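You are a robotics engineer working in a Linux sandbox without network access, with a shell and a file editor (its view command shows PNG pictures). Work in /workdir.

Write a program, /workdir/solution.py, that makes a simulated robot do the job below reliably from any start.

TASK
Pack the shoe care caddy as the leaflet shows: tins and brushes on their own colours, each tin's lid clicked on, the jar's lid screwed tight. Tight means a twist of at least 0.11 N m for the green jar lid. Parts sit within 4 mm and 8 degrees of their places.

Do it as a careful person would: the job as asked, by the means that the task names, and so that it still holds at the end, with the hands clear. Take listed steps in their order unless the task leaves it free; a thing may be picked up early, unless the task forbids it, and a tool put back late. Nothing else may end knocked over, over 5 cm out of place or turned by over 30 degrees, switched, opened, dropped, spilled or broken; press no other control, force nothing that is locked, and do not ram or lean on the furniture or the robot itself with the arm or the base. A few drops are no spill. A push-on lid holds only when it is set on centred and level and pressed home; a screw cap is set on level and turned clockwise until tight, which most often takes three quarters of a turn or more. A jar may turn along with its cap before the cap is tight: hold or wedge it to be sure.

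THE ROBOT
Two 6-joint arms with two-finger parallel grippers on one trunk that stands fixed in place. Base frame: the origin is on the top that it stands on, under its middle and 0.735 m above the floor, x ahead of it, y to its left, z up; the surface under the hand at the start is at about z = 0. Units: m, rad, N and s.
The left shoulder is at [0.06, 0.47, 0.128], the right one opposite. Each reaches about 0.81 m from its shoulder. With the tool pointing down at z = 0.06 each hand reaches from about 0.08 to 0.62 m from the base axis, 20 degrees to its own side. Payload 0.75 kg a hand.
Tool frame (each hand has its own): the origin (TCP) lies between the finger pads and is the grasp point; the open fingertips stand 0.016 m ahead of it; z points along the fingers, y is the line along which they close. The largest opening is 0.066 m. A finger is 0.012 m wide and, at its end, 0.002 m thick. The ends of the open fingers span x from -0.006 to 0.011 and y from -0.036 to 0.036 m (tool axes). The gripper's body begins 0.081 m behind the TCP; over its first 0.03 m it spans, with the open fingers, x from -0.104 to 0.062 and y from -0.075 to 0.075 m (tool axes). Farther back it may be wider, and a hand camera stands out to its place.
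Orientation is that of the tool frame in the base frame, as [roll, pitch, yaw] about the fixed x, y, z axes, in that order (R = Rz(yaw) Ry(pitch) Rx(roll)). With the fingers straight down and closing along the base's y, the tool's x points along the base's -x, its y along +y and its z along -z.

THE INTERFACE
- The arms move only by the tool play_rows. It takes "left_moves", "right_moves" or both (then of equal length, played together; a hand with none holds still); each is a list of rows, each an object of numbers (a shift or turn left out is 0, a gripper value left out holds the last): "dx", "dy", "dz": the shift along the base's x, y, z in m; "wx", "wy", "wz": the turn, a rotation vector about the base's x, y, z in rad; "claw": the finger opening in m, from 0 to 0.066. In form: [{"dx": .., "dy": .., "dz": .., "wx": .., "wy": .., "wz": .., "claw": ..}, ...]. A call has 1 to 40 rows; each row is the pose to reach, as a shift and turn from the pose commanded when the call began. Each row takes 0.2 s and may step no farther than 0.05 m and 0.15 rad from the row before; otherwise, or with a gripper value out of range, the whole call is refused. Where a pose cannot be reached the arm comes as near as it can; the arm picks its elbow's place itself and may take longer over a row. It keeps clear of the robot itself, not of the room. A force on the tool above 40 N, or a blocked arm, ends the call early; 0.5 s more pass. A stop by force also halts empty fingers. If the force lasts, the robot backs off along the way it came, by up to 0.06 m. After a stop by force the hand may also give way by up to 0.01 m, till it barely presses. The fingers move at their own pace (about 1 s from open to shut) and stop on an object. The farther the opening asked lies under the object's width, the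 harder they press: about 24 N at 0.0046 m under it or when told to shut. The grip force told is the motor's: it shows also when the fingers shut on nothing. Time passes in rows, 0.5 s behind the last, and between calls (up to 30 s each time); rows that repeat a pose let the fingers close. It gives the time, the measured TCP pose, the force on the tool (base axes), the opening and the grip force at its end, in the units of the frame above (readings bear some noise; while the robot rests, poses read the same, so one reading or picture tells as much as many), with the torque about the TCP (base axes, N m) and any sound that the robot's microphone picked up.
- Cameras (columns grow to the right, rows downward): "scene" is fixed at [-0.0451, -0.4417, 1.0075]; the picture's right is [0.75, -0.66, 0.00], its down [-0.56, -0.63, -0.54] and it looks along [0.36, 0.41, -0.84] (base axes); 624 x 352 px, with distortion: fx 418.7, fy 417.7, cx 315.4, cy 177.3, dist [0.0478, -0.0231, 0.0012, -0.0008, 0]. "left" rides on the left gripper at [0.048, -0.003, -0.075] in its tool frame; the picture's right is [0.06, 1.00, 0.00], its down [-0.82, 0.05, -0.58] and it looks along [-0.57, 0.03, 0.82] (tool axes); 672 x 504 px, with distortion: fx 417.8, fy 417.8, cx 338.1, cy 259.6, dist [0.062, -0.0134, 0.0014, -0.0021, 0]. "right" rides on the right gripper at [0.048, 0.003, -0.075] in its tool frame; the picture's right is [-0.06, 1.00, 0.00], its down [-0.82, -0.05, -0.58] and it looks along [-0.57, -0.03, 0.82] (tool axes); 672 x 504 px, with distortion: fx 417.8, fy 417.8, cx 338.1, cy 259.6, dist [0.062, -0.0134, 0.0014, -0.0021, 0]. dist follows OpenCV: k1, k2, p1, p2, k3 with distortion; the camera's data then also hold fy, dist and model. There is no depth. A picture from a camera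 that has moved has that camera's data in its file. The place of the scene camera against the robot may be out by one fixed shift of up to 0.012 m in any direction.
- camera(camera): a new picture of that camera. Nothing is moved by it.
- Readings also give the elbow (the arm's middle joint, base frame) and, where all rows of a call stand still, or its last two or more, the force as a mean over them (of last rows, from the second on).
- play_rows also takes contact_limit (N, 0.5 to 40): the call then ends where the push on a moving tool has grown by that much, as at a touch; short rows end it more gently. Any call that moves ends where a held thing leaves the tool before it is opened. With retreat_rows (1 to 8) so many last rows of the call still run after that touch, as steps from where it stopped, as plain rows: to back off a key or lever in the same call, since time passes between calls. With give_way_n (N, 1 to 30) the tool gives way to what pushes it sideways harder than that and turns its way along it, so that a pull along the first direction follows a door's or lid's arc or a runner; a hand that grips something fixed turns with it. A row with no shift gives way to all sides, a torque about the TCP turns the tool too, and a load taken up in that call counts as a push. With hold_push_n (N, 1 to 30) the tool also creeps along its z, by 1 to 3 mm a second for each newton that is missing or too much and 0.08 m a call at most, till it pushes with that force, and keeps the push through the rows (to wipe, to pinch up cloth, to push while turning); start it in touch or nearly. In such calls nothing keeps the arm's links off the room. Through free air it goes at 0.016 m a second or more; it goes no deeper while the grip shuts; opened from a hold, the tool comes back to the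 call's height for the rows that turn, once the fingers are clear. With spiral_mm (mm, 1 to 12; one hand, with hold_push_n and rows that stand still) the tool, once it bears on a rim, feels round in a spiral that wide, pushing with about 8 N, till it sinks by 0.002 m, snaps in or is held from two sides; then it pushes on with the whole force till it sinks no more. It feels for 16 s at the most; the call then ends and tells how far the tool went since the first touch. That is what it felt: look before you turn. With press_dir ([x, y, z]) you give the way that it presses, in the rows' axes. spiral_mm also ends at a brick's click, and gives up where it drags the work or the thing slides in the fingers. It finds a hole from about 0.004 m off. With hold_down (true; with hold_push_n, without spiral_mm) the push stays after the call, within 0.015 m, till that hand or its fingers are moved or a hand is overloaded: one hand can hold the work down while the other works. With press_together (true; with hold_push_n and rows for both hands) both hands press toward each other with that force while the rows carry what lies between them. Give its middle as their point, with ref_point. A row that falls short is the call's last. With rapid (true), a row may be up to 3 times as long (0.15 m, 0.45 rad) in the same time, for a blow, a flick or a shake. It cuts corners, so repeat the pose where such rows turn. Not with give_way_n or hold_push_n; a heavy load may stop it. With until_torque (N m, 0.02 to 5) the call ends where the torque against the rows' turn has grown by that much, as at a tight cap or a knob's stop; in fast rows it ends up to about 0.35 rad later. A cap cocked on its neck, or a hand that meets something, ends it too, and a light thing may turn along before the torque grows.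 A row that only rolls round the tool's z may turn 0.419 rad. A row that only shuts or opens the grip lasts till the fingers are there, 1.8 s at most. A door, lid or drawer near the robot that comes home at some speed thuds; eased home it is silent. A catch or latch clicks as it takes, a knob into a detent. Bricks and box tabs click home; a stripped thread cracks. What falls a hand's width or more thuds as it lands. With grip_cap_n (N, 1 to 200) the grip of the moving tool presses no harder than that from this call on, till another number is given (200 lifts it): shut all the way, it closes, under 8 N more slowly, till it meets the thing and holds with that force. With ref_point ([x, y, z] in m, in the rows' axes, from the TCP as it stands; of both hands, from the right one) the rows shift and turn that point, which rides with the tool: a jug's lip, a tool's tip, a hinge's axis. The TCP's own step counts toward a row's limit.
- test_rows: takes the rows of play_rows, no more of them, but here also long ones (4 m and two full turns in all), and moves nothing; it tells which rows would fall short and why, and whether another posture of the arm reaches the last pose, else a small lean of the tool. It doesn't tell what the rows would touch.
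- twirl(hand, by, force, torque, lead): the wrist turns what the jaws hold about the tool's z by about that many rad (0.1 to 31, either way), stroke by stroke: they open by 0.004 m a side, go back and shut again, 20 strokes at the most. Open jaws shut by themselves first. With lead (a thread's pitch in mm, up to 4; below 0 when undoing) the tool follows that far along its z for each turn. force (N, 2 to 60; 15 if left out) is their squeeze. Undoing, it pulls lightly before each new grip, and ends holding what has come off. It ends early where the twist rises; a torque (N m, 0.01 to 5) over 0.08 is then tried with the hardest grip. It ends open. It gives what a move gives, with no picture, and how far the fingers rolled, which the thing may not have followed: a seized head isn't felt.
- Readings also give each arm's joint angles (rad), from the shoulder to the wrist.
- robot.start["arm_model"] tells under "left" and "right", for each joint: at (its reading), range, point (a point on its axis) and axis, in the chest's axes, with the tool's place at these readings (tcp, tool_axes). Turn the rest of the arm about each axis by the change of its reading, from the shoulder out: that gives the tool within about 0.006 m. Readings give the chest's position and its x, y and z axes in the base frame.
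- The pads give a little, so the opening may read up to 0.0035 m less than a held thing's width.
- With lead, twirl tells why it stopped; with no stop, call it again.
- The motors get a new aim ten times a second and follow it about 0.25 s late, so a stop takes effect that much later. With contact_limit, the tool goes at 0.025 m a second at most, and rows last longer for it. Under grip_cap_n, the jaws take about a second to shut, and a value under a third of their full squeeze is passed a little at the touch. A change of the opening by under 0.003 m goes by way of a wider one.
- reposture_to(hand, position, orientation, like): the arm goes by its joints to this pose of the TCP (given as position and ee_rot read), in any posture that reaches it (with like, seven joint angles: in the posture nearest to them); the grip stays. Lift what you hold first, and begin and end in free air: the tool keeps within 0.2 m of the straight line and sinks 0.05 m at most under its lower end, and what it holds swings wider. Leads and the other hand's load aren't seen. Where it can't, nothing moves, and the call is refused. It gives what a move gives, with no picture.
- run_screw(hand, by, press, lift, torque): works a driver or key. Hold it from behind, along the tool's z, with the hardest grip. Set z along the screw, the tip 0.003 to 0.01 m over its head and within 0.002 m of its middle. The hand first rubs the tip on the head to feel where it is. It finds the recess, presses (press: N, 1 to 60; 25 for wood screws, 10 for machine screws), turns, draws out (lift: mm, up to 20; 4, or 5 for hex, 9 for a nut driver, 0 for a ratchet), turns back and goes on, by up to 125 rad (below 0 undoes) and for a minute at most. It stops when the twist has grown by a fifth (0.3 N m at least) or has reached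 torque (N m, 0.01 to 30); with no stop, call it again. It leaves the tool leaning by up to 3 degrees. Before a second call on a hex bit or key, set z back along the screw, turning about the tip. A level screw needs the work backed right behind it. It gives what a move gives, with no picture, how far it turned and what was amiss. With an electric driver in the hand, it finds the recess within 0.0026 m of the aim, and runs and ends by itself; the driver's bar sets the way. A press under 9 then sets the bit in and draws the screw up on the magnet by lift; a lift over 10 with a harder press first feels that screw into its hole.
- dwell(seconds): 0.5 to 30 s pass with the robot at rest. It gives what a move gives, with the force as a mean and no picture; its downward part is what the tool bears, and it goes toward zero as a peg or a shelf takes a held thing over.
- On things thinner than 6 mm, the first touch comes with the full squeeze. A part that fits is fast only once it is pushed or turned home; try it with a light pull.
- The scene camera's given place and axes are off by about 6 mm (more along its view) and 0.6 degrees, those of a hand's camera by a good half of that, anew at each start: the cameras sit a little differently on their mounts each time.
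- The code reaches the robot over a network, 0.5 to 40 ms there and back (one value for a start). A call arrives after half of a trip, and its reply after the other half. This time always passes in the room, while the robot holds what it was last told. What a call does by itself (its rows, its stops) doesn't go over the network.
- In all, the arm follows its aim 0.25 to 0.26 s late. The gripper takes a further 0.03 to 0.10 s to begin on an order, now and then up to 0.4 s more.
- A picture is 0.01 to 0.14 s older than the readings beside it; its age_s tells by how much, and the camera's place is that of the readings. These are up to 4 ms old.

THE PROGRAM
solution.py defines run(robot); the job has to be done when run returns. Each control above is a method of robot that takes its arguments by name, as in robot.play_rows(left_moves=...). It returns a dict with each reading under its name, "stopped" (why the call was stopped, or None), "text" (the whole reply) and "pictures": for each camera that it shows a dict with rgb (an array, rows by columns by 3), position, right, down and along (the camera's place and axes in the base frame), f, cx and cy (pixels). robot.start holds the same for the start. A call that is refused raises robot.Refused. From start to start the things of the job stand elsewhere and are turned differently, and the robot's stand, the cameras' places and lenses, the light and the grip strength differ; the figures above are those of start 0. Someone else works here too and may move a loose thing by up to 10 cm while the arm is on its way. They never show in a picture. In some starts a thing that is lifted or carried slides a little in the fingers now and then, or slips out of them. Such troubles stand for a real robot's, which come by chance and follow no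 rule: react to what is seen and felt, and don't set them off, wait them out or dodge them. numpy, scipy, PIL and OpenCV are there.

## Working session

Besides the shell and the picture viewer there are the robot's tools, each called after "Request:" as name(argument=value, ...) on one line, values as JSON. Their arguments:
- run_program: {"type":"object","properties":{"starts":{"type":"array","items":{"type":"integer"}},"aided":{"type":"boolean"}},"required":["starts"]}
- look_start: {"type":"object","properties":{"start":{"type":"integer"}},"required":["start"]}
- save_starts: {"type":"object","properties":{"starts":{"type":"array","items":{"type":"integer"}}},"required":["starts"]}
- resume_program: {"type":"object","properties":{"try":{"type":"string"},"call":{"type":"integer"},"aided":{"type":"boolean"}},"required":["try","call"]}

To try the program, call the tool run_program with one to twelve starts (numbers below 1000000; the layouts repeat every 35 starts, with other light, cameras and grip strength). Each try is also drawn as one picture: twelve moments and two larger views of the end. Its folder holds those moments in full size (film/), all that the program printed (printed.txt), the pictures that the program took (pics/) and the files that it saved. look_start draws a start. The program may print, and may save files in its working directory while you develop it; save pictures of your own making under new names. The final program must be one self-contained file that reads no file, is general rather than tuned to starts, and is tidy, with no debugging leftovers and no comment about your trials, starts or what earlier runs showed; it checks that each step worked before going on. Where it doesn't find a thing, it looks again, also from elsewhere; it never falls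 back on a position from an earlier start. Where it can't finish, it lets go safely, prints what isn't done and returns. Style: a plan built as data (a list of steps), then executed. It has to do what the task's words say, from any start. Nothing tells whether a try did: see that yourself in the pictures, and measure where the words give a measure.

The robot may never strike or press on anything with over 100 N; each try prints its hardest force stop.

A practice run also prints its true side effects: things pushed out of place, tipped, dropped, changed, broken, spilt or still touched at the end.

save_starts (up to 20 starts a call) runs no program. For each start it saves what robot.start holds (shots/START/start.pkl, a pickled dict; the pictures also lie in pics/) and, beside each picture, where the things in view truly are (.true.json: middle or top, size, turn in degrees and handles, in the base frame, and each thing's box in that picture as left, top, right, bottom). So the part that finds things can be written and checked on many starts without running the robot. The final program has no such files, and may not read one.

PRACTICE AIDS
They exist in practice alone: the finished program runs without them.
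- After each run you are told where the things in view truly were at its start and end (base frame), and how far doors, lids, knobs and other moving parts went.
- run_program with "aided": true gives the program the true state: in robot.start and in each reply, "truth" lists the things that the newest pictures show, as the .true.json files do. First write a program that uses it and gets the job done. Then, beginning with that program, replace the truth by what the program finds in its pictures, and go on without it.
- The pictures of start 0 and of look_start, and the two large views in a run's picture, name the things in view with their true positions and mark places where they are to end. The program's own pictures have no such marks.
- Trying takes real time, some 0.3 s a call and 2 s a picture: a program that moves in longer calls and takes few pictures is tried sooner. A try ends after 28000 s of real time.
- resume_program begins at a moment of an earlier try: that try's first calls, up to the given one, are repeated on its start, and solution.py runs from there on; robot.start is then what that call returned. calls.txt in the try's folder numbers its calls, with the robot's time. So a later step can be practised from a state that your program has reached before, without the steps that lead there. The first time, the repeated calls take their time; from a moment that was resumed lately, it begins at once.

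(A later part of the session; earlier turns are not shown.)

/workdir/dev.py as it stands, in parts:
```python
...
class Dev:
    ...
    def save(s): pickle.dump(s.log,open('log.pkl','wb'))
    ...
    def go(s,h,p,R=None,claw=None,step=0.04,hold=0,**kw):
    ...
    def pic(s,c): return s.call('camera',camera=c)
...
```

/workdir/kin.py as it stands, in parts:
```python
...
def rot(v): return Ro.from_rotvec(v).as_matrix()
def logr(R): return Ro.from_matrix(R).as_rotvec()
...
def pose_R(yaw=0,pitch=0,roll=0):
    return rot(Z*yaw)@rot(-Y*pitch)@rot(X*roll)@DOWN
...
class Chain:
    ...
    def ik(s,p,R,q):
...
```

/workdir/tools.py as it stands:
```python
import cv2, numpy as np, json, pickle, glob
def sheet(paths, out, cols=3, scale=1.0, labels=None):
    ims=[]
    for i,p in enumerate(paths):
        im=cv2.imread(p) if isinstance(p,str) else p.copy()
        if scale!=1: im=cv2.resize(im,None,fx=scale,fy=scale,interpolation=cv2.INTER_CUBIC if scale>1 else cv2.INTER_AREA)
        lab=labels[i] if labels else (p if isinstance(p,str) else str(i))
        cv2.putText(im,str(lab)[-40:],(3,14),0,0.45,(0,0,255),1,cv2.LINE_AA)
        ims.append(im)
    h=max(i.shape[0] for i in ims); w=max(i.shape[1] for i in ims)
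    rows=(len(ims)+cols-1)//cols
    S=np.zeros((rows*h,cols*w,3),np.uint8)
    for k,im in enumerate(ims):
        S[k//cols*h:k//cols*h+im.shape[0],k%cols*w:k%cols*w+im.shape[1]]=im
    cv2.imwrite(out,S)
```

```bash
cd /workdir; cut -c1-130 runs/005_start1/printed.txt | head -46; ls runs/005_start1
```

```text
 t=2.4 cmd [330. 150. 200.] err [-1.7  3.1 -3.2] [ 0.61 -0.   -0.09] F [-7.8, 10.4, -5.6] M [-0.22, -0.12, -0.02] open 0.066 0.0
dict_keys(['stopped', 'text', 'taken', 'pictures']) taken
ax0 t=3.2 cmd [331. 150. 200.] err [-2.2  1.7 -2.7] [ 0.61 -0.   -0.21] F [-9.7, 10.6, -6.0] M [-0.26, -0.11, -0.02] open 0.066 0.
ax0 t=3.9 cmd [332. 150. 200.] err [-2.5  0.5 -2. ] [ 0.49 -0.12 -0.21] F [-9.4, 11.6, -6.0] M [-0.25, -0.12, 0.0] open 0.066 0.1
ax0 t=4.7 cmd [333. 150. 200.] err [-3.3  0.6 -1.8] [ 0.49 -0.11 -0.09] F [-8.4, 9.5, -6.1] M [-0.22, -0.09, 0.05] open 0.066 0.1
ax0 t=5.4 cmd [334. 150. 200.] err [-2.7  1.3 -2.2] [ 0.49 -0.11 -0.09] F [-9.2, 10.6, -6.8] M [-0.25, -0.11, 0.04] open 0.066 0.0
ax0 t=6.1 cmd [335. 150. 200.] err [-2.6  0.9 -2.5] [ 0.61 -0.   -0.09] F [-10.4, 11.3, -6.3] M [-0.26, -0.11, 0.03] open 0.066 0.
ax0 t=6.9 cmd [336. 150. 200.] err [-3.2  1.  -2. ] [ 0.61 -0.   -0.09] F [-9.7, 10.6, -6.9] M [-0.23, -0.13, 0.01] open 0.066 0.1
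ax0 t=7.6 cmd [337. 150. 200.] err [-3.1  0.8 -2.4] [ 0.61 -0.   -0.09] F [-10.4, 10.3, -5.5] M [-0.27, -0.11, 0.07] open 0.066 0.
ax0 t=8.3 cmd [338. 150. 200.] err [-2.9  0.5 -2. ] [ 0.61 -0.   -0.09] F [-11.8, 10.8, -6.6] M [-0.23, -0.15, 0.02] open 0.066 0.
ax0 t=9.1 cmd [337. 150. 200.] err [-1.9  0.5 -1.9] [ 0.61 -0.   -0.09] F [-7.6, 8.3, -5.6] M [-0.25, -0.11, 0.02] open 0.066 0.1
ax0 t=9.8 cmd [336. 150. 200.] err [-0.8  0.4 -1.8] [ 0.61 -0.   -0.09] F [-4.6, 4.4, -2.5] M [-0.23, -0.08, 0.01] open 0.066 0.1
ax0 t=10.5 cmd [335. 150. 200.] err [ 0.2  0.4 -1.8] [ 0.61 -0.   -0.09] F [-1.8, 3.2, -0.4] M [-0.13, -0.08, 0.0] open 0.066 0.0
ax0 t=11.2 cmd [334. 150. 200.] err [ 1.1  0.3 -1.9] [ 0.61 -0.   -0.09] F [2.2, -2.3, 1.9] M [-0.07, 0.0, -0.05] open 0.066 0.0
ax0 t=12.0 cmd [333. 150. 200.] err [ 2.   0.3 -2. ] [ 0.61 -0.   -0.09] F [2.0, -1.9, 2.8] M [-0.07, 0.03, -0.05] open 0.066 0.1
ax0 t=12.7 cmd [332. 150. 200.] err [ 1.7 -0.7 -2.3] [ 0.61 -0.   -0.09] F [5.7, -5.1, 4.4] M [0.04, 0.06, 0.01] open 0.066 0.1
ax0 t=13.4 cmd [331. 150. 200.] err [ 1.3 -0.8 -3.4] [ 0.78  0.11 -0.09] F [6.2, -7.0, 5.3] M [-0.01, 0.08, -0.01] open 0.066 0.1
ax0 t=14.2 cmd [330. 150. 200.] err [ 1.2 -0.9 -4.5] [ 1.01  0.29 -0.09] F [6.0, -8.1, 4.7] M [0.11, 0.14, 0.0] open 0.066 0.0
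ax0 t=14.9 cmd [329. 150. 200.] err [ 1.4 -1.  -4.9] [ 1.01  0.28 -0.21] F [6.8, -7.0, 4.9] M [0.1, 0.2, -0.02] open 0.066 0.1
ax0 t=15.6 cmd [328. 150. 200.] err [ 1.7 -1.5 -5. ] [ 1.07  0.28 -0.21] F [7.1, -6.7, 4.9] M [0.15, 0.2, -0.02] open 0.066 0.1
ax0 t=16.4 cmd [327. 150. 200.] err [ 1.5 -1.4 -7. ] [ 1.24  0.51 -0.1 ] F [8.0, -9.0, 4.9] M [0.16, 0.24, -0.04] open 0.066 0.1
ax0 t=17.1 cmd [326. 150. 200.] err [ 2.2 -1.2 -7.5] [ 1.29  0.51 -0.1 ] F [7.8, -9.6, 3.7] M [0.2, 0.22, -0.07] open 0.066 0.0
ax1 t=17.9 cmd [326. 151. 200.] err [ 2.  -1.9 -8.2] [ 1.41  0.57 -0.16] F [7.8, -8.6, 4.7] M [0.21, 0.2, 0.01] open 0.066 0.1
ax1 t=18.6 cmd [326. 152. 200.] err [  1.1  -2.  -10.1] [ 1.58  0.68 -0.22] F [9.9, -11.1, 3.2] M [0.16, 0.19, -0.02] open 0.066 0
ax1 t=19.3 cmd [326. 153. 200.] err [  0.5  -2.5 -11.1] [ 1.7   0.92 -0.1 ] F [9.1, -12.7, 4.2] M [0.19, 0.22, 0.01] open 0.066 0.
ax1 t=20.0 cmd [326. 154. 200.] err [  0.4  -3.4 -11.1] [ 1.7   0.92 -0.1 ] F [8.3, -11.2, 4.1] M [0.17, 0.21, 0.02] open 0.066 0.
ax1 t=20.8 cmd [326. 155. 200.] err [  0.1  -3.1 -12.4] [ 1.81  0.97 -0.11] F [10.6, -13.0, 6.1] M [0.21, 0.2, 0.05] open 0.066 0.
ax1 t=21.5 cmd [326. 156. 200.] err [  0.1  -4.  -12.4] [ 1.81  0.97 -0.11] F [10.4, -13.1, 3.6] M [0.2, 0.2, 0.03] open 0.066 0.1
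ax1 t=22.2 cmd [326. 157. 200.] err [  0.5  -3.4 -12.4] [ 1.81  0.97 -0.11] F [10.0, -13.0, 3.7] M [0.18, 0.18, 0.05] open 0.066 0
ax1 t=23.0 cmd [326. 158. 200.] err [  0.3  -3.2 -12.1] [ 1.81  0.92 -0.11] F [9.9, -13.8, 4.3] M [0.18, 0.18, 0.02] open 0.066 0.
ax1 t=23.7 cmd [326. 157. 200.] err [  0.8  -1.5 -11.9] [ 1.81  0.92 -0.11] F [7.6, -9.9, 2.2] M [0.12, 0.14, 0.0] open 0.066 0.1
ax1 t=24.4 cmd [326. 156. 200.] err [  0.8  -0.5 -11.8] [ 1.81  0.92 -0.11] F [6.8, -7.7, 0.7] M [0.09, 0.04, -0.04] open 0.066 0.
ax1 t=25.1 cmd [326. 155. 200.] err [  0.8   0.5 -11.6] [ 1.81  0.92 -0.11] F [3.2, -3.6, -2.0] M [-0.03, 0.04, 0.02] open 0.066 0
ax1 t=25.9 cmd [326. 154. 200.] err [  0.    0.7 -11.8] [ 1.81  0.92 -0.11] F [1.4, 0.2, -4.6] M [-0.12, -0.03, -0.02] open 0.066 
ax1 t=26.6 cmd [326. 153. 200.] err [ -0.3   1.3 -11.6] [ 1.7   0.92 -0.1 ] F [-0.6, 3.1, -5.2] M [-0.07, -0.01, 0.02] open 0.066 
ax1 t=27.4 cmd [326. 152. 200.] err [ -0.9   1.4 -11. ] [ 1.7  0.8 -0.1] F [-2.7, 4.4, -5.7] M [-0.13, -0.04, 0.0] open 0.066 0.0
ax1 t=28.1 cmd [326. 151. 200.] err [-0.5  1.6 -9.6] [ 1.47  0.57 -0.1 ] F [-4.3, 5.6, -6.8] M [-0.24, -0.13, -0.04] open 0.066 0.
ax1 t=28.8 cmd [326. 150. 200.] err [ 0.   1.9 -8.3] [ 1.29  0.51 -0.1 ] F [-4.1, 6.6, -6.3] M [-0.23, -0.16, -0.06] open 0.066 0.
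ax1 t=29.5 cmd [326. 149. 200.] err [-0.8  1.8 -7.5] [ 1.24  0.4  -0.1 ] F [-6.2, 7.7, -6.3] M [-0.23, -0.12, -0.05] open 0.066 0.
ax1 t=30.3 cmd [326. 148. 200.] err [-0.5  2.5 -6.7] [ 1.24  0.4  -0.1 ] F [-6.3, 7.8, -7.0] M [-0.1, -0.01, -0.02] open 0.066 0.0
ax1 t=31.0 cmd [326. 147. 200.] err [-0.9  2.4 -5.6] [ 1.01  0.29 -0.09] F [-7.0, 8.8, -7.6] M [-0.21, -0.12, -0.02] open 0.066 0.
ax1 t=31.7 cmd [326. 146. 200.] err [-0.8  2.2 -3.8] [ 0.89  0.06 -0.09] F [-6.9, 9.5, -6.5] M [-0.21, -0.14, 0.0] open 0.066 0.0
ax2 t=32.5 cmd [326. 146. 201.] err [-0.6  1.9 -3.7] [ 0.78 -0.   -0.09] F [-7.8, 9.6, -5.8] M [-0.23, -0.12, -0.01] open 0.066 0.
ax2 t=33.2 cmd [326. 146. 202.] err [-0.9  1.9 -4.5] [ 0.89  0.06 -0.09] F [-7.9, 9.1, -5.0] M [-0.23, -0.19, 0.0] open 0.066 0.1
ax2 t=33.9 cmd [326. 146. 203.] err [-0.7  1.6 -3.8] [ 0.78  0.06 -0.09] F [-5.2, 8.1, -4.9] M [-0.21, -0.16, -0.01] open 0.066 0.
ax2 t=34.7 cmd [326. 146. 204.] err [-1.2  2.1 -4.4] [ 1.01  0.17 -0.09] F [-6.9, 9.7, -6.2] M [-0.22, -0.14, 0.0] open 0.066 0.2
calls.txt
film
film.png
log.pkl
pics
printed.txt
solution.py
```

```bash
cd /workdir; cat > solution.py <<'EOF'
import sys; sys.path.insert(0,'/workdir')
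from dev import *
def run(robot):
    D=Dev(robot)
    rng=np.random.default_rng(int(abs(robot.start['left_position'][0])*1e4))
    park={'left':[0.25,0.5,0.27],'right':[0.25,-0.5,0.27]}
    for h in park: D.go(h,park[h],pose_R())
    D.pic('scene')
    C=np.array([0.34,0.02,0.03])
    for h,sg in (('left',1),('right',-1)):
        ch=D.ch[h]; n=0
        while n<36:
            p=np.array([rng.uniform(0.14,0.45),sg*rng.uniform(-0.05,0.45),rng.uniform(0.18,0.27)])
            pitch=rng.uniform(-0.35,0.35); roll=rng.uniform(-0.3,0.3)
            yaw=rng.uniform(-2.3,2.3)
            R=pose_R(yaw,pitch,roll)
            cam=p+R@[0.048,0,-0.075]; al=R@[-0.57,0,0.82]
            d=C-cam; 
            if d@al/np.linalg.norm(d)<0.93: continue
            if p[0]<0.22 and abs(p[1])<0.2: continue
            p0,R0=D.cmd[h]; q=D.q(h); ok=True; w=logr(R@R0.T)
            for a in np.linspace(0,1,12):
                q,e=ch.ik(p0+(p-p0)*a,rot(w*a)@R0,q)
                if e>1e-4 or q[2]<0.35 or q[4]>2.1 or q[4]<0.5 or abs(q[5])>2.9 : ok=False;break
            if not ok: continue
            D.go(h,p,R); D.pic(h); n+=1
        D.go(h,park[h],pose_R())
    D.save()
EOF
```

```text
(no output)
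```

Request:
run_program(starts=[3,4,5,10], aided=true)

```text
start 3: the program ran to its end; ended at 169 s after 149 calls; force stops 7, the hardest at 57 N; side effects: none; picture: runs/006_start3/film.png
truly, at the start (base frame, m): red wax tin middle [0.298, 0.499, 0.015], turned 68.0 degrees; blue wax tin middle [0.552, 0.307, 0.011], turned 56.0 degrees; yellow wax tin middle [0.467, 0.495, 0.016], turned -60.0 degrees; shoe cream jar middle [0.622, 0.39, 0.025], turned 8.0 degrees; black travel brush middle [0.2, -0.197, 0.024], turned -141.0 degrees; beige travel brush middle [0.483, -0.378, 0.025], turned 163.0 degrees; dauber brush middle [0.534, -0.224, 0.052], turned 20.0 degrees; dauber brush middle [0.228, -0.359, 0.06], turned 66.0 degrees; pocket horn middle [0.449, -0.299, 0.072], turned -90.0 degrees; suede eraser middle [0.221, -0.112, 0.037], turned -32.0 degrees; proofing stick middle [0.225, -0.289, 0.047], turned 152.0 degrees; red wax lid middle [0.201, 0.348, 0.011], turned -82.0 degrees; blue wax lid middle [0.257, 0.268, 0.013], turned 22.0 degrees; yellow wax lid middle [0.201, 0.079, 0.011], turned 152.0 degrees; green jar lid middle [0.32, 0.364, 0.015], turned -6.0 degrees; shoe care caddy middle [0.358, 0.042, 0.031], turned -90.0 degrees
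truly, at the end (base frame, m): red wax tin middle [0.298, 0.499, 0.015], turned 68.0 degrees; blue wax tin middle [0.552, 0.307, 0.011], turned 56.0 degrees; yellow wax tin middle [0.467, 0.495, 0.016], turned -60.0 degrees; shoe cream jar middle [0.622, 0.39, 0.025], turned 8.0 degrees; black travel brush middle [0.2, -0.197, 0.024], turned -141.0 degrees; beige travel brush middle [0.483, -0.378, 0.025], turned 163.0 degrees; dauber brush middle [0.534, -0.224, 0.052], turned 20.0 degrees; dauber brush middle [0.228, -0.359, 0.06], turned 66.0 degrees; pocket horn middle [0.449, -0.299, 0.072], turned -90.0 degrees; suede eraser middle [0.221, -0.112, 0.037], turned -32.0 degrees; proofing stick middle [0.225, -0.289, 0.047], turned 152.0 degrees; red wax lid middle [0.201, 0.348, 0.011], turned -82.0 degrees; blue wax lid middle [0.257, 0.268, 0.013], turned 22.0 degrees; yellow wax lid middle [0.201, 0.079, 0.011], turned 152.0 degrees; green jar lid middle [0.32, 0.364, 0.015], turned -6.0 degrees; drying block middle [0.452, -0.243, 0.023], turned -90.0 degrees
!! stopped in row 8 (left hand): the arm was blocked (upper arm on something outside); the commanded pose is now the measured one []
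!! stopped in row 2 (left hand): the arm was blocked (upper arm on something outside); the commanded pose is now the measured one []
!! stopped in row 7 (left hand): the force on the tool passed its limit at 57 N (the readings are from after the stop); the commanded pose is now the measured one []
!! None ['left hand out of reach, approached as far as the arm can: row 11 (row 11: joint 6 at its end (1 is at the shoulder); short by 0.016 m and 0.14 rad)']
!! stopped in row 8 (left hand): the force on the tool passed its limit at 45 N (the readings are from after the stop); the commanded pose is now the measured one []
!! stopped in row 12 (left hand): the force on the tool passed its limit at 40 N (the readings are from after the stop); the commanded pose is now the measured one ['left hand out of reach, approached as far as the arm can: row 11 (row 11: joint 6 at its end (1 is at the shoulder); short by 0.013 m and 0.087 rad)']
!! stopped in row 8 (left hand): the force on the tool passed its limit at 40 N (the readings are from after the stop); the commanded pose is now the measured one []
!! stopped in row 5 (left hand): the arm was blocked (hand on something outside); the commanded pose is now the measured one []
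!! stopped in row 8 (left hand): the arm was blocked (upper arm on something outside); the commanded pose is now the measured one []
!! stopped in row 10 (left hand): the force on the tool passed its limit at 46 N (the readings are from after the stop); the commanded pose is now the measured one []
!! stopped in row 3 (left hand): the force on the tool passed its limit at 43 N (the readings are from after the stop); the commanded pose is now the measured one []
!! stopped in row 9 (left hand): the force on the tool passed its limit at 44 N (the readings are from after the stop); the commanded pose is now the measured one []

start 4: the program ran to its end; ended at 160 s after 149 calls; force stops 0; side effects: none; picture: runs/006_start4/film.png
truly, at the start (base frame, m): red wax tin middle [0.6, 0.362, 0.011], turned -142.0 degrees; blue wax tin middle [0.212, 0.044, 0.019], turned -138.0 degrees; yellow wax tin middle [0.375, 0.438, 0.019], turned 89.0 degrees; black travel brush middle [0.346, -0.21, 0.025], turned 35.0 degrees; beige travel brush middle [0.22, -0.314, 0.025], turned -108.0 degrees; dauber brush middle [0.554, -0.224, 0.052], turned 52.0 degrees; dauber brush middle [0.353, -0.415, 0.052], turned -58.0 degrees; pocket horn middle [0.449, -0.299, 0.072], turned -90.0 degrees; suede eraser middle [0.421, -0.384, 0.037], turned 18.0 degrees; proofing stick middle [0.344, -0.308, 0.047], turned 61.0 degrees; red wax lid middle [0.279, 0.383, 0.013], turned 144.0 degrees; blue wax lid middle [0.264, 0.546, 0.005], turned 60.0 degrees; yellow wax lid middle [0.449, 0.334, 0.013], turned 172.0 degrees; green jar lid middle [0.374, 0.348, 0.015], turned 10.0 degrees; shoe care caddy middle [0.358, 0.042, 0.031], turned -90.0 degrees;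 blue work board middle [0.367, 0.042, 0.004], turned -90.0 degrees
truly, at the end (base frame, m): red wax tin middle [0.6, 0.362, 0.011], turned -142.0 degrees; blue wax tin middle [0.212, 0.044, 0.019], turned -138.0 degrees; yellow wax tin middle [0.375, 0.438, 0.019], turned 89.0 degrees; shoe cream jar middle [0.509, 0.46, 0.033], turned -113.0 degrees; black travel brush middle [0.346, -0.21, 0.025], turned 35.0 degrees; beige travel brush middle [0.22, -0.314, 0.025], turned -108.0 degrees; dauber brush middle [0.554, -0.224, 0.052], turned 52.0 degrees; dauber brush middle [0.353, -0.415, 0.052], turned -58.0 degrees; pocket horn middle [0.449, -0.299, 0.072], turned -90.0 degrees; suede eraser middle [0.421, -0.384, 0.037], turned 18.0 degrees; proofing stick middle [0.344, -0.308, 0.047], turned 61.0 degrees; red wax lid middle [0.279, 0.383, 0.013], turned 144.0 degrees; blue wax lid middle [0.264, 0.546, 0.005], turned 60.0 degrees; yellow wax lid middle [0.449, 0.334, 0.013], turned 172.0 degrees; green jar lid middle [0.374, 0.348, 0.015], turned 10.0 degrees; drying block middle [0.452, -0.243, 0.023], turned -90.0 degrees
!! stopped in row 2 (left hand): the arm was blocked (upper arm on something outside); the commanded pose is now the measured one []

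start 5: the program ran to its end; ended at 181 s after 149 calls; force stops 0; side effects: none; picture: runs/006_start5/film.png
truly, at the start (base frame, m): red wax tin middle [0.558, 0.442, 0.011], turned 24.0 degrees; blue wax tin middle [0.202, -0.004, 0.018], turned -56.0 degrees; yellow wax tin middle [0.605, 0.288, 0.011], turned -65.0 degrees; shoe cream jar middle [0.362, 0.341, 0.033], turned 43.0 degrees; black travel brush middle [0.233, -0.245, 0.025], turned 12.0 degrees; beige travel brush middle [0.358, -0.33, 0.025], turned -69.0 degrees; dauber brush middle [0.156, -0.324, 0.014], turned 82.0 degrees; dauber brush middle [0.424, -0.421, 0.06], turned -6.0 degrees; pocket horn middle [0.449, -0.349, 0.072], turned -90.0 degrees; suede eraser middle [0.238, -0.47, 0.029], turned 163.0 degrees; proofing stick middle [0.514, -0.361, 0.047], turned 120.0 degrees; red wax lid middle [0.214, 0.382, 0.013], turned 33.0 degrees; blue wax lid middle [0.206, 0.265, 0.013], turned 38.0 degrees; yellow wax lid middle [0.327, 0.481, 0.005], turned -99.0 degrees; green jar lid middle [0.446, 0.332, 0.015], turned -109.0 degrees; shoe care caddy middle [0.358, -0.008, 0.031], turned -90.0 degrees
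truly, at the end (base frame, m): red wax tin middle [0.558, 0.442, 0.011], turned 24.0 degrees; blue wax tin middle [0.202, -0.004, 0.018], turned -56.0 degrees; yellow wax tin middle [0.605, 0.288, 0.011], turned -65.0 degrees; shoe cream jar middle [0.362, 0.341, 0.033], turned 43.0 degrees; black travel brush middle [0.233, -0.245, 0.025], turned 12.0 degrees; beige travel brush middle [0.358, -0.33, 0.025], turned -69.0 degrees; dauber brush middle [0.156, -0.324, 0.014], turned 82.0 degrees; dauber brush middle [0.424, -0.421, 0.06], turned -6.0 degrees; pocket horn middle [0.449, -0.349, 0.072], turned -90.0 degrees; suede eraser middle [0.238, -0.47, 0.029], turned 163.0 degrees; proofing stick middle [0.514, -0.361, 0.047], turned 120.0 degrees; red wax lid middle [0.214, 0.382, 0.013], turned 33.0 degrees; blue wax lid middle [0.206, 0.265, 0.013], turned 38.0 degrees; yellow wax lid middle [0.327, 0.481, 0.005], turned -99.0 degrees; green jar lid middle [0.446, 0.332, 0.015], turned -109.0 degrees; drying block middle [0.452, -0.293, 0.023], turned -90.0 degrees
!! stopped in row 6 (left hand): the arm was blocked (upper arm on something outside); the commanded pose is now the measured one []
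!! None ['left hand out of reach, approached as far as the arm can: row 7 (row 7: joint 5 at its end (1 is at the shoulder); short by 0.024 m and 0.122 rad)']
!! None ['left hand out of reach, approached as far as the arm can: row 13 (row 13: the arm is stretched; short by 0.019 m and 0.14 rad)']
!! None ['left hand out of reach, approached as far as the arm can: row 4 (row 4: joint 5 at its end (1 is at the shoulder); short by 0.011 m and 0.052 rad)']

start 10: the program ran to its end; ended at 157 s after 149 calls; force stops 0; side effects: none; picture: runs/006_start10/film.png
truly, at the start (base frame, m): red wax tin middle [0.465, 0.321, 0.019], turned -73.0 degrees; blue wax tin middle [0.141, 0.083, 0.016], turned -154.0 degrees; yellow wax tin middle [0.338, 0.311, 0.019], turned 40.0 degrees; shoe cream jar middle [0.432, 0.394, 0.033], turned -86.0 degrees; black travel brush middle [0.328, -0.475, 0.017], turned -9.0 degrees; beige travel brush middle [0.269, -0.319, 0.025], turned 163.0 degrees; dauber brush middle [0.358, -0.404, 0.06], turned -1.0 degrees; dauber brush middle [0.231, -0.228, 0.06], turned 139.0 degrees; pocket horn middle [0.399, -0.349, 0.072], turned -90.0 degrees; suede eraser middle [0.46, -0.34, 0.037], turned -13.0 degrees; proofing stick middle [0.435, -0.085, 0.047], turned -165.0 degrees; red wax lid middle [0.142, 0.279, 0.01], turned -31.0 degrees; blue wax lid middle [0.25, 0.312, 0.013], turned 30.0 degrees; yellow wax lid middle [0.144, -0.023, 0.01], turned 33.0 degrees; green jar lid middle [0.227, 0.451, 0.011], turned 135.0 degrees; shoe care caddy middle [0.308, -0.008, 0.031], turned -90.0 degrees
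truly, at the end (base frame, m): red wax tin middle [0.465, 0.321, 0.019], turned -73.0 degrees; blue wax tin middle [0.141, 0.083, 0.016], turned -154.0 degrees; yellow wax tin middle [0.338, 0.311, 0.019], turned 40.0 degrees; shoe cream jar middle [0.432, 0.394, 0.033], turned -86.0 degrees; black travel brush middle [0.328, -0.475, 0.017], turned -9.0 degrees; beige travel brush middle [0.269, -0.319, 0.025], turned 163.0 degrees; dauber brush middle [0.358, -0.404, 0.06], turned -1.0 degrees; dauber brush middle [0.231, -0.228, 0.06], turned 139.0 degrees; pocket horn middle [0.399, -0.349, 0.072], turned -90.0 degrees; suede eraser middle [0.46, -0.34, 0.037], turned -13.0 degrees; proofing stick middle [0.435, -0.085, 0.047], turned -165.0 degrees; red wax lid middle [0.142, 0.279, 0.01], turned -31.0 degrees; blue wax lid middle [0.25, 0.312, 0.013], turned 30.0 degrees; yellow wax lid middle [0.144, -0.023, 0.01], turned 33.0 degrees; green jar lid middle [0.227, 0.451, 0.011], turned 135.0 degrees; drying block middle [0.402, -0.293, 0.023], turned -90.0 degrees
!! stopped in row 3 (left hand): the arm was blocked (upper arm on something outside); the commanded pose is now the measured one []
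!! None ['left hand out of reach, approached as far as the arm can: row 14 (row 14: the arm is stretched; short by 0.011 m and 0.07 rad)']
!! stopped in row 7 (left hand): the arm was blocked (upper arm on something outside); the commanded pose is now the measured one []
!! None ['left hand out of reach, approached as far as the arm can: row 8 (row 8: the arm is stretched; short by 0.006 m and 0.035 rad)']
```

```bash
cd /workdir; python3 -c "
import pickle,numpy as np
for s in (3,4,5,10):
    L=pickle.load(open(f'runs/006_start{s}/log.pkl','rb'))
    for i,d in enumerate(L):
        if d['stopped']: print(s,i,d['left_position'],d['left_joint angles'],d['left_elbow'],d['stopped'][30:75])
    print('max elbow y',max(d['left_elbow'][1] for d in L if 'left_elbow' in d), 'min x',min(d['left_elbow'][0] for d in L if 'left_elbow' in d))
"
python3 -c "
from tools import *
sheet([f'shots/{i}/pics/000_scene.png' for i in (22,28,8,26)],'v/a.png',2,1.5)
"
```

```text
3 4 [0.1901, 0.3977, 0.2334] [0.552, -0.843, 0.0, 2.222, -0.031, 1.567, -0.253] [-0.0971, 0.567, 0.372] the arm was blocked (upper arm on something o
3 6 [0.1912, 0.3977, 0.234] [0.555, -0.843, 0.0, 2.22, -0.038, 1.566, -0.213] [-0.0971, 0.567, 0.372] the arm was blocked (upper arm on something o
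3 8 [0.186, 0.5715, 0.1983] [-0.848, -0.583, 0.0, 2.21, 0.138, 1.637, -2.262] [-0.017, 0.3831, 0.4109] the force on the tool passed its limit at 57 
3 18 [0.2258, 0.5952, 0.2677] [-0.702, -0.592, 0.0, 1.979, 0.056, 1.6, -2.841] [-0.0301, 0.3939, 0.4099] the force on the tool passed its limit at 45 
3 22 [0.3613, 0.5672, 0.2543] [-0.475, -0.232, 0.0, 1.763, 0.262, 1.489, -2.908] [0.05, 0.465, 0.434]  the force on the tool passed its limit at 40
3 28 [0.308, 0.5765, 0.2597] [-0.473, -0.133, 0.0, 1.639, 0.096, 1.885, -2.608] [0.0772, 0.479, 0.4329] the force on the tool passed its limit at 40 
3 46 [0.2186, 0.558, 0.1984] [-0.857, -0.513, 0.0, 2.196, 0.318, 1.627, -2.957] [-0.003, 0.3982, 0.4188] the arm was blocked (hand on something outsid
3 48 [0.188, 0.3953, 0.2015] [0.468, -0.977, 0.0, 2.398, 0.045, 1.381, -0.745] [-0.132, 0.5668, 0.345] the arm was blocked (upper arm on something o
3 60 [0.2206, 0.5689, 0.2346] [-0.742, -0.494, 0.0, 2.033, 0.18, 1.726, -2.332] [-0.006, 0.4091, 0.42]  the force on the tool passed its limit at 46
3 62 [0.2041, 0.5629, 0.2402] [-0.824, -0.508, 0.0, 2.039, 0.222, 1.81, -2.379] [-0.0039, 0.4011, 0.4191] the force on the tool passed its limit at 43 
3 76 [0.2593, 0.5946, 0.2594] [-0.592, -0.457, 0.0, 1.911, 0.038, 1.607, -1.62] [-0.0058, 0.4262, 0.4239] the force on the tool passed its limit at 44 
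max elbow y 0.567 min x -0.142
4 56 [0.1559, 0.3329, 0.236] [0.637, -0.75, 0.0, 2.19, 0.271, 1.585, -0.583] [-0.0699, 0.566, 0.3881] the arm was blocked (upper arm on something o
max elbow y 0.566 min x -0.1101
5 14 [0.2413, 0.2923, 0.2291] [0.89, -0.384, 0.0, 1.962, -0.147, 1.517, -0.276] [0.0239, 0.515, 0.428] the arm was blocked (upper arm on something o
max elbow y 0.515 min x -0.0468
10 22 [0.1929, 0.2435, 0.1877] [1.018, -0.356, 0.0, 2.072, 0.031, 1.353, 0.04] [0.0343, 0.5119, 0.4299] the arm was blocked (upper arm on something o
10 32 [0.2156, 0.2407, 0.1841] [0.934, -0.361, 0.0, 2.094, 0.059, 1.251, -0.45] [0.03, 0.5111, 0.43] the arm was blocked (upper arm on something o
max elbow y 0.5119 min x -0.038
```

View /workdir/v/a.png

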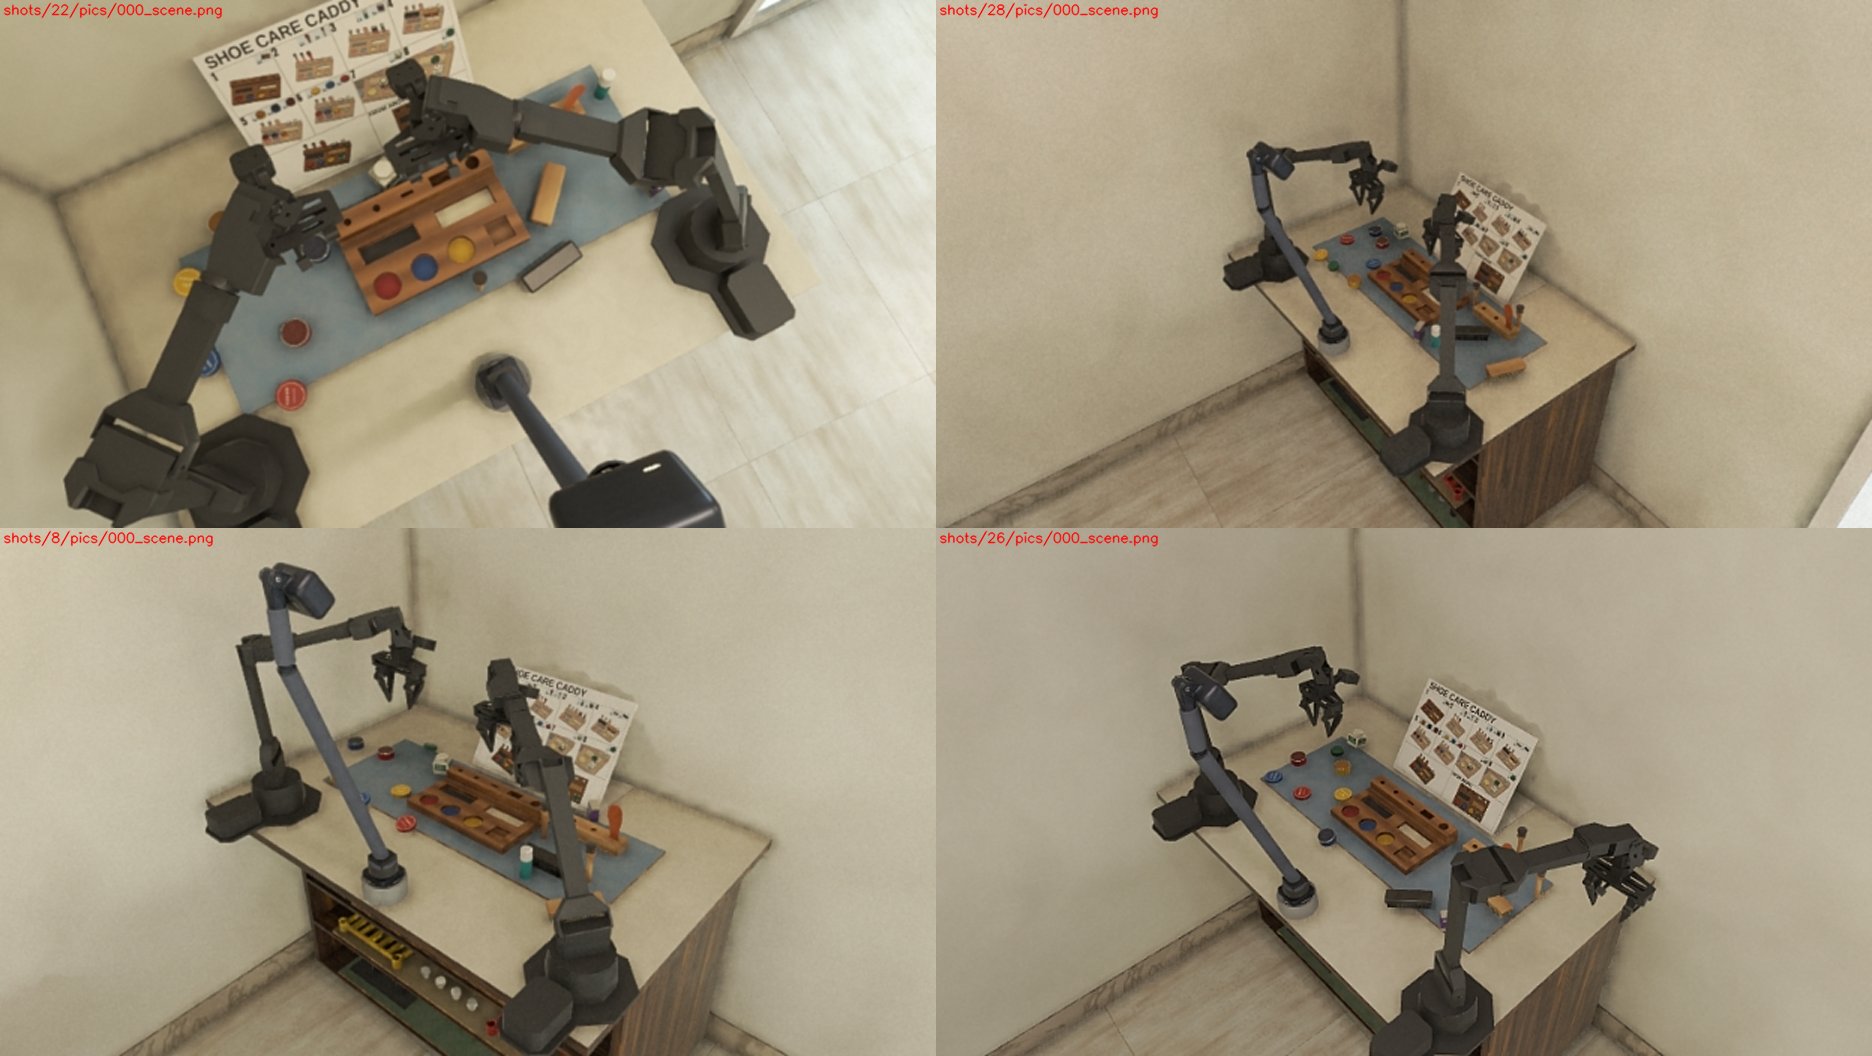

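```bash
cd /workdir; cat >> tools.py <<'EOF'
def loadlog(p):
    L=pickle.load(open(p,'rb')); out=[]
    for i,d in enumerate(L):
        for c,q in d['pictures'].items():
            v=dict(q); v['cam']=c; v['i']=i; v['rd']=d.get('readings',d); v['truth']=d.get('truth'); v['cmd']=d.get('cmd')
            v['rgb']=cv2.imdecode(np.frombuffer(q['png'],np.uint8),1)[...,::-1].copy(); out.append(v)
    return out
EOF
python3 -c "
from tools import *
V=loadlog('runs/006_start4/log.pkl')
W=V[4:][::6]
sheet([v['rgb'][...,::-1] for v in W],'v/a.png',3,labels=[str(v['i'])+v['cam'] for v in W])
print([ (t['name']) for t in V[10]['truth']], V[10]['truth'][0])
"
```

```text
['red wax tin', 'blue wax tin', 'yellow wax tin', 'shoe cream jar', 'black travel brush', 'beige travel brush', 'dauber brush', 'dauber brush', 'pocket horn', 'red wax lid', 'blue wax lid', 'yellow wax lid', 'green jar lid', 'shoe care caddy', 'blue work board', 'caddy leaflet'] {'name': 'red wax tin', 'centre': [0.6, 0.362, 0.011], 'size': [0.05, 0.05, 0.022], 'yaw': -142.0, 'tilt': 0, 'foot_top_z': [0.0, 0.022]}
```

View /workdir/v/a.png

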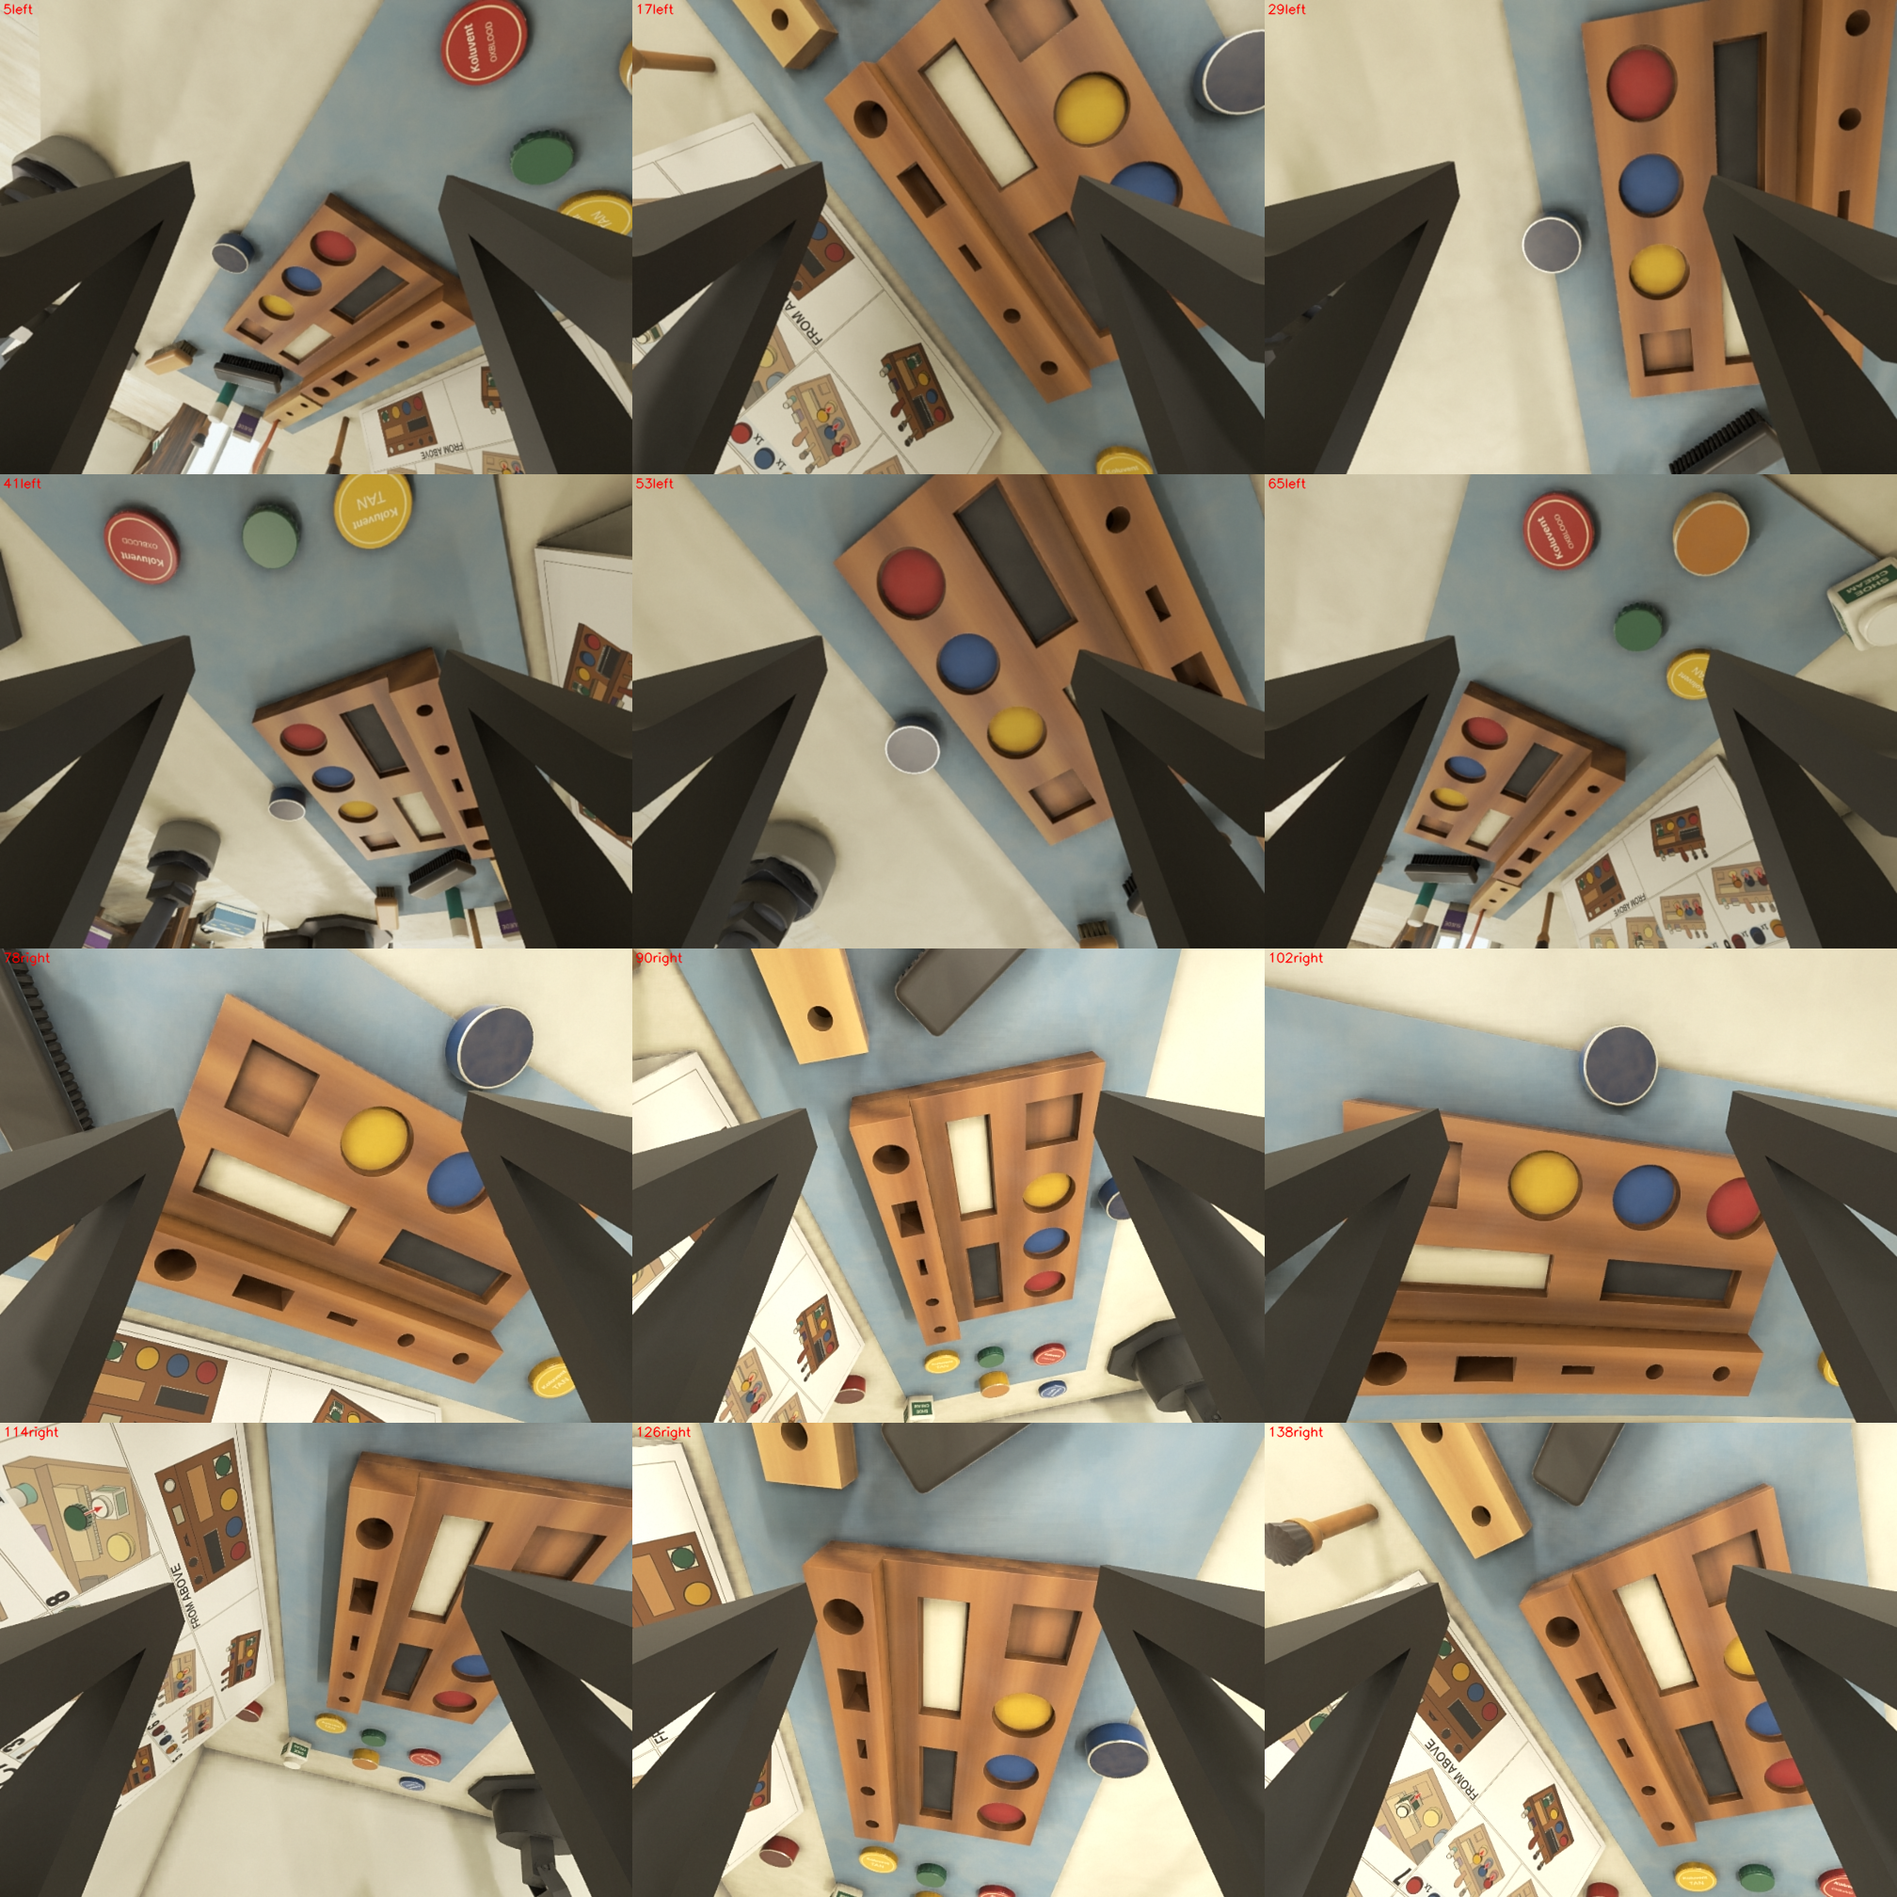

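```bash
cd /workdir; cat >> tools.py <<'EOF'
def crop(img,x0,y0,x1,y1,k=3,grid=20):
    im=cv2.resize(np.ascontiguousarray(img[y0:y1,x0:x1]),None,fx=k,fy=k,interpolation=cv2.INTER_CUBIC)
    if grid:
        for x in range(-(-x0//grid)*grid,x1,grid):
            X=int((x-x0+.5)*k); cv2.line(im,(X,0),(X,8),(255,0,255),1); cv2.putText(im,str(x),(X-10,20),0,0.35,(255,0,255),1)
        for y in range(-(-y0//grid)*grid,y1,grid):
            Y=int((y-y0+.5)*k); cv2.line(im,(0,Y),(8,Y),(255,0,255),1); cv2.putText(im,str(y),(10,Y+4),0,0.35,(255,0,255),1)
    return im
EOF
python3 -c "
from tools import *
V=loadlog('runs/006_start4/log.pkl')
v=[v for v in V if v['i']==90][0]
cv2.imwrite('v/a.png',crop(v['rgb'][...,::-1],200,90,520,440,3))
print([t for t in V[10]['truth'] if 'leaf' in t['name']])
print({t['name'] for v in V for t in v['truth']})
"
```

```text
[{'name': 'caddy leaflet', 'centre': [0.642, 0.042, 0.133], 'size': [0.42, 0.193, 0.265], 'yaw': -90.0, 'tilt': 0, 'foot_top_z': [0.0, 0.265]}]
{'blue wax tin', 'caddy leaflet', 'suede eraser', 'red wax tin', 'green jar lid', 'shoe care caddy', 'shoe cream jar', 'red wax lid', 'drying block', 'blue work board', 'black travel brush', 'proofing stick', 'yellow wax lid', 'beige travel brush', 'yellow wax tin', 'dauber brush', 'pocket horn', 'blue wax lid'}
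```

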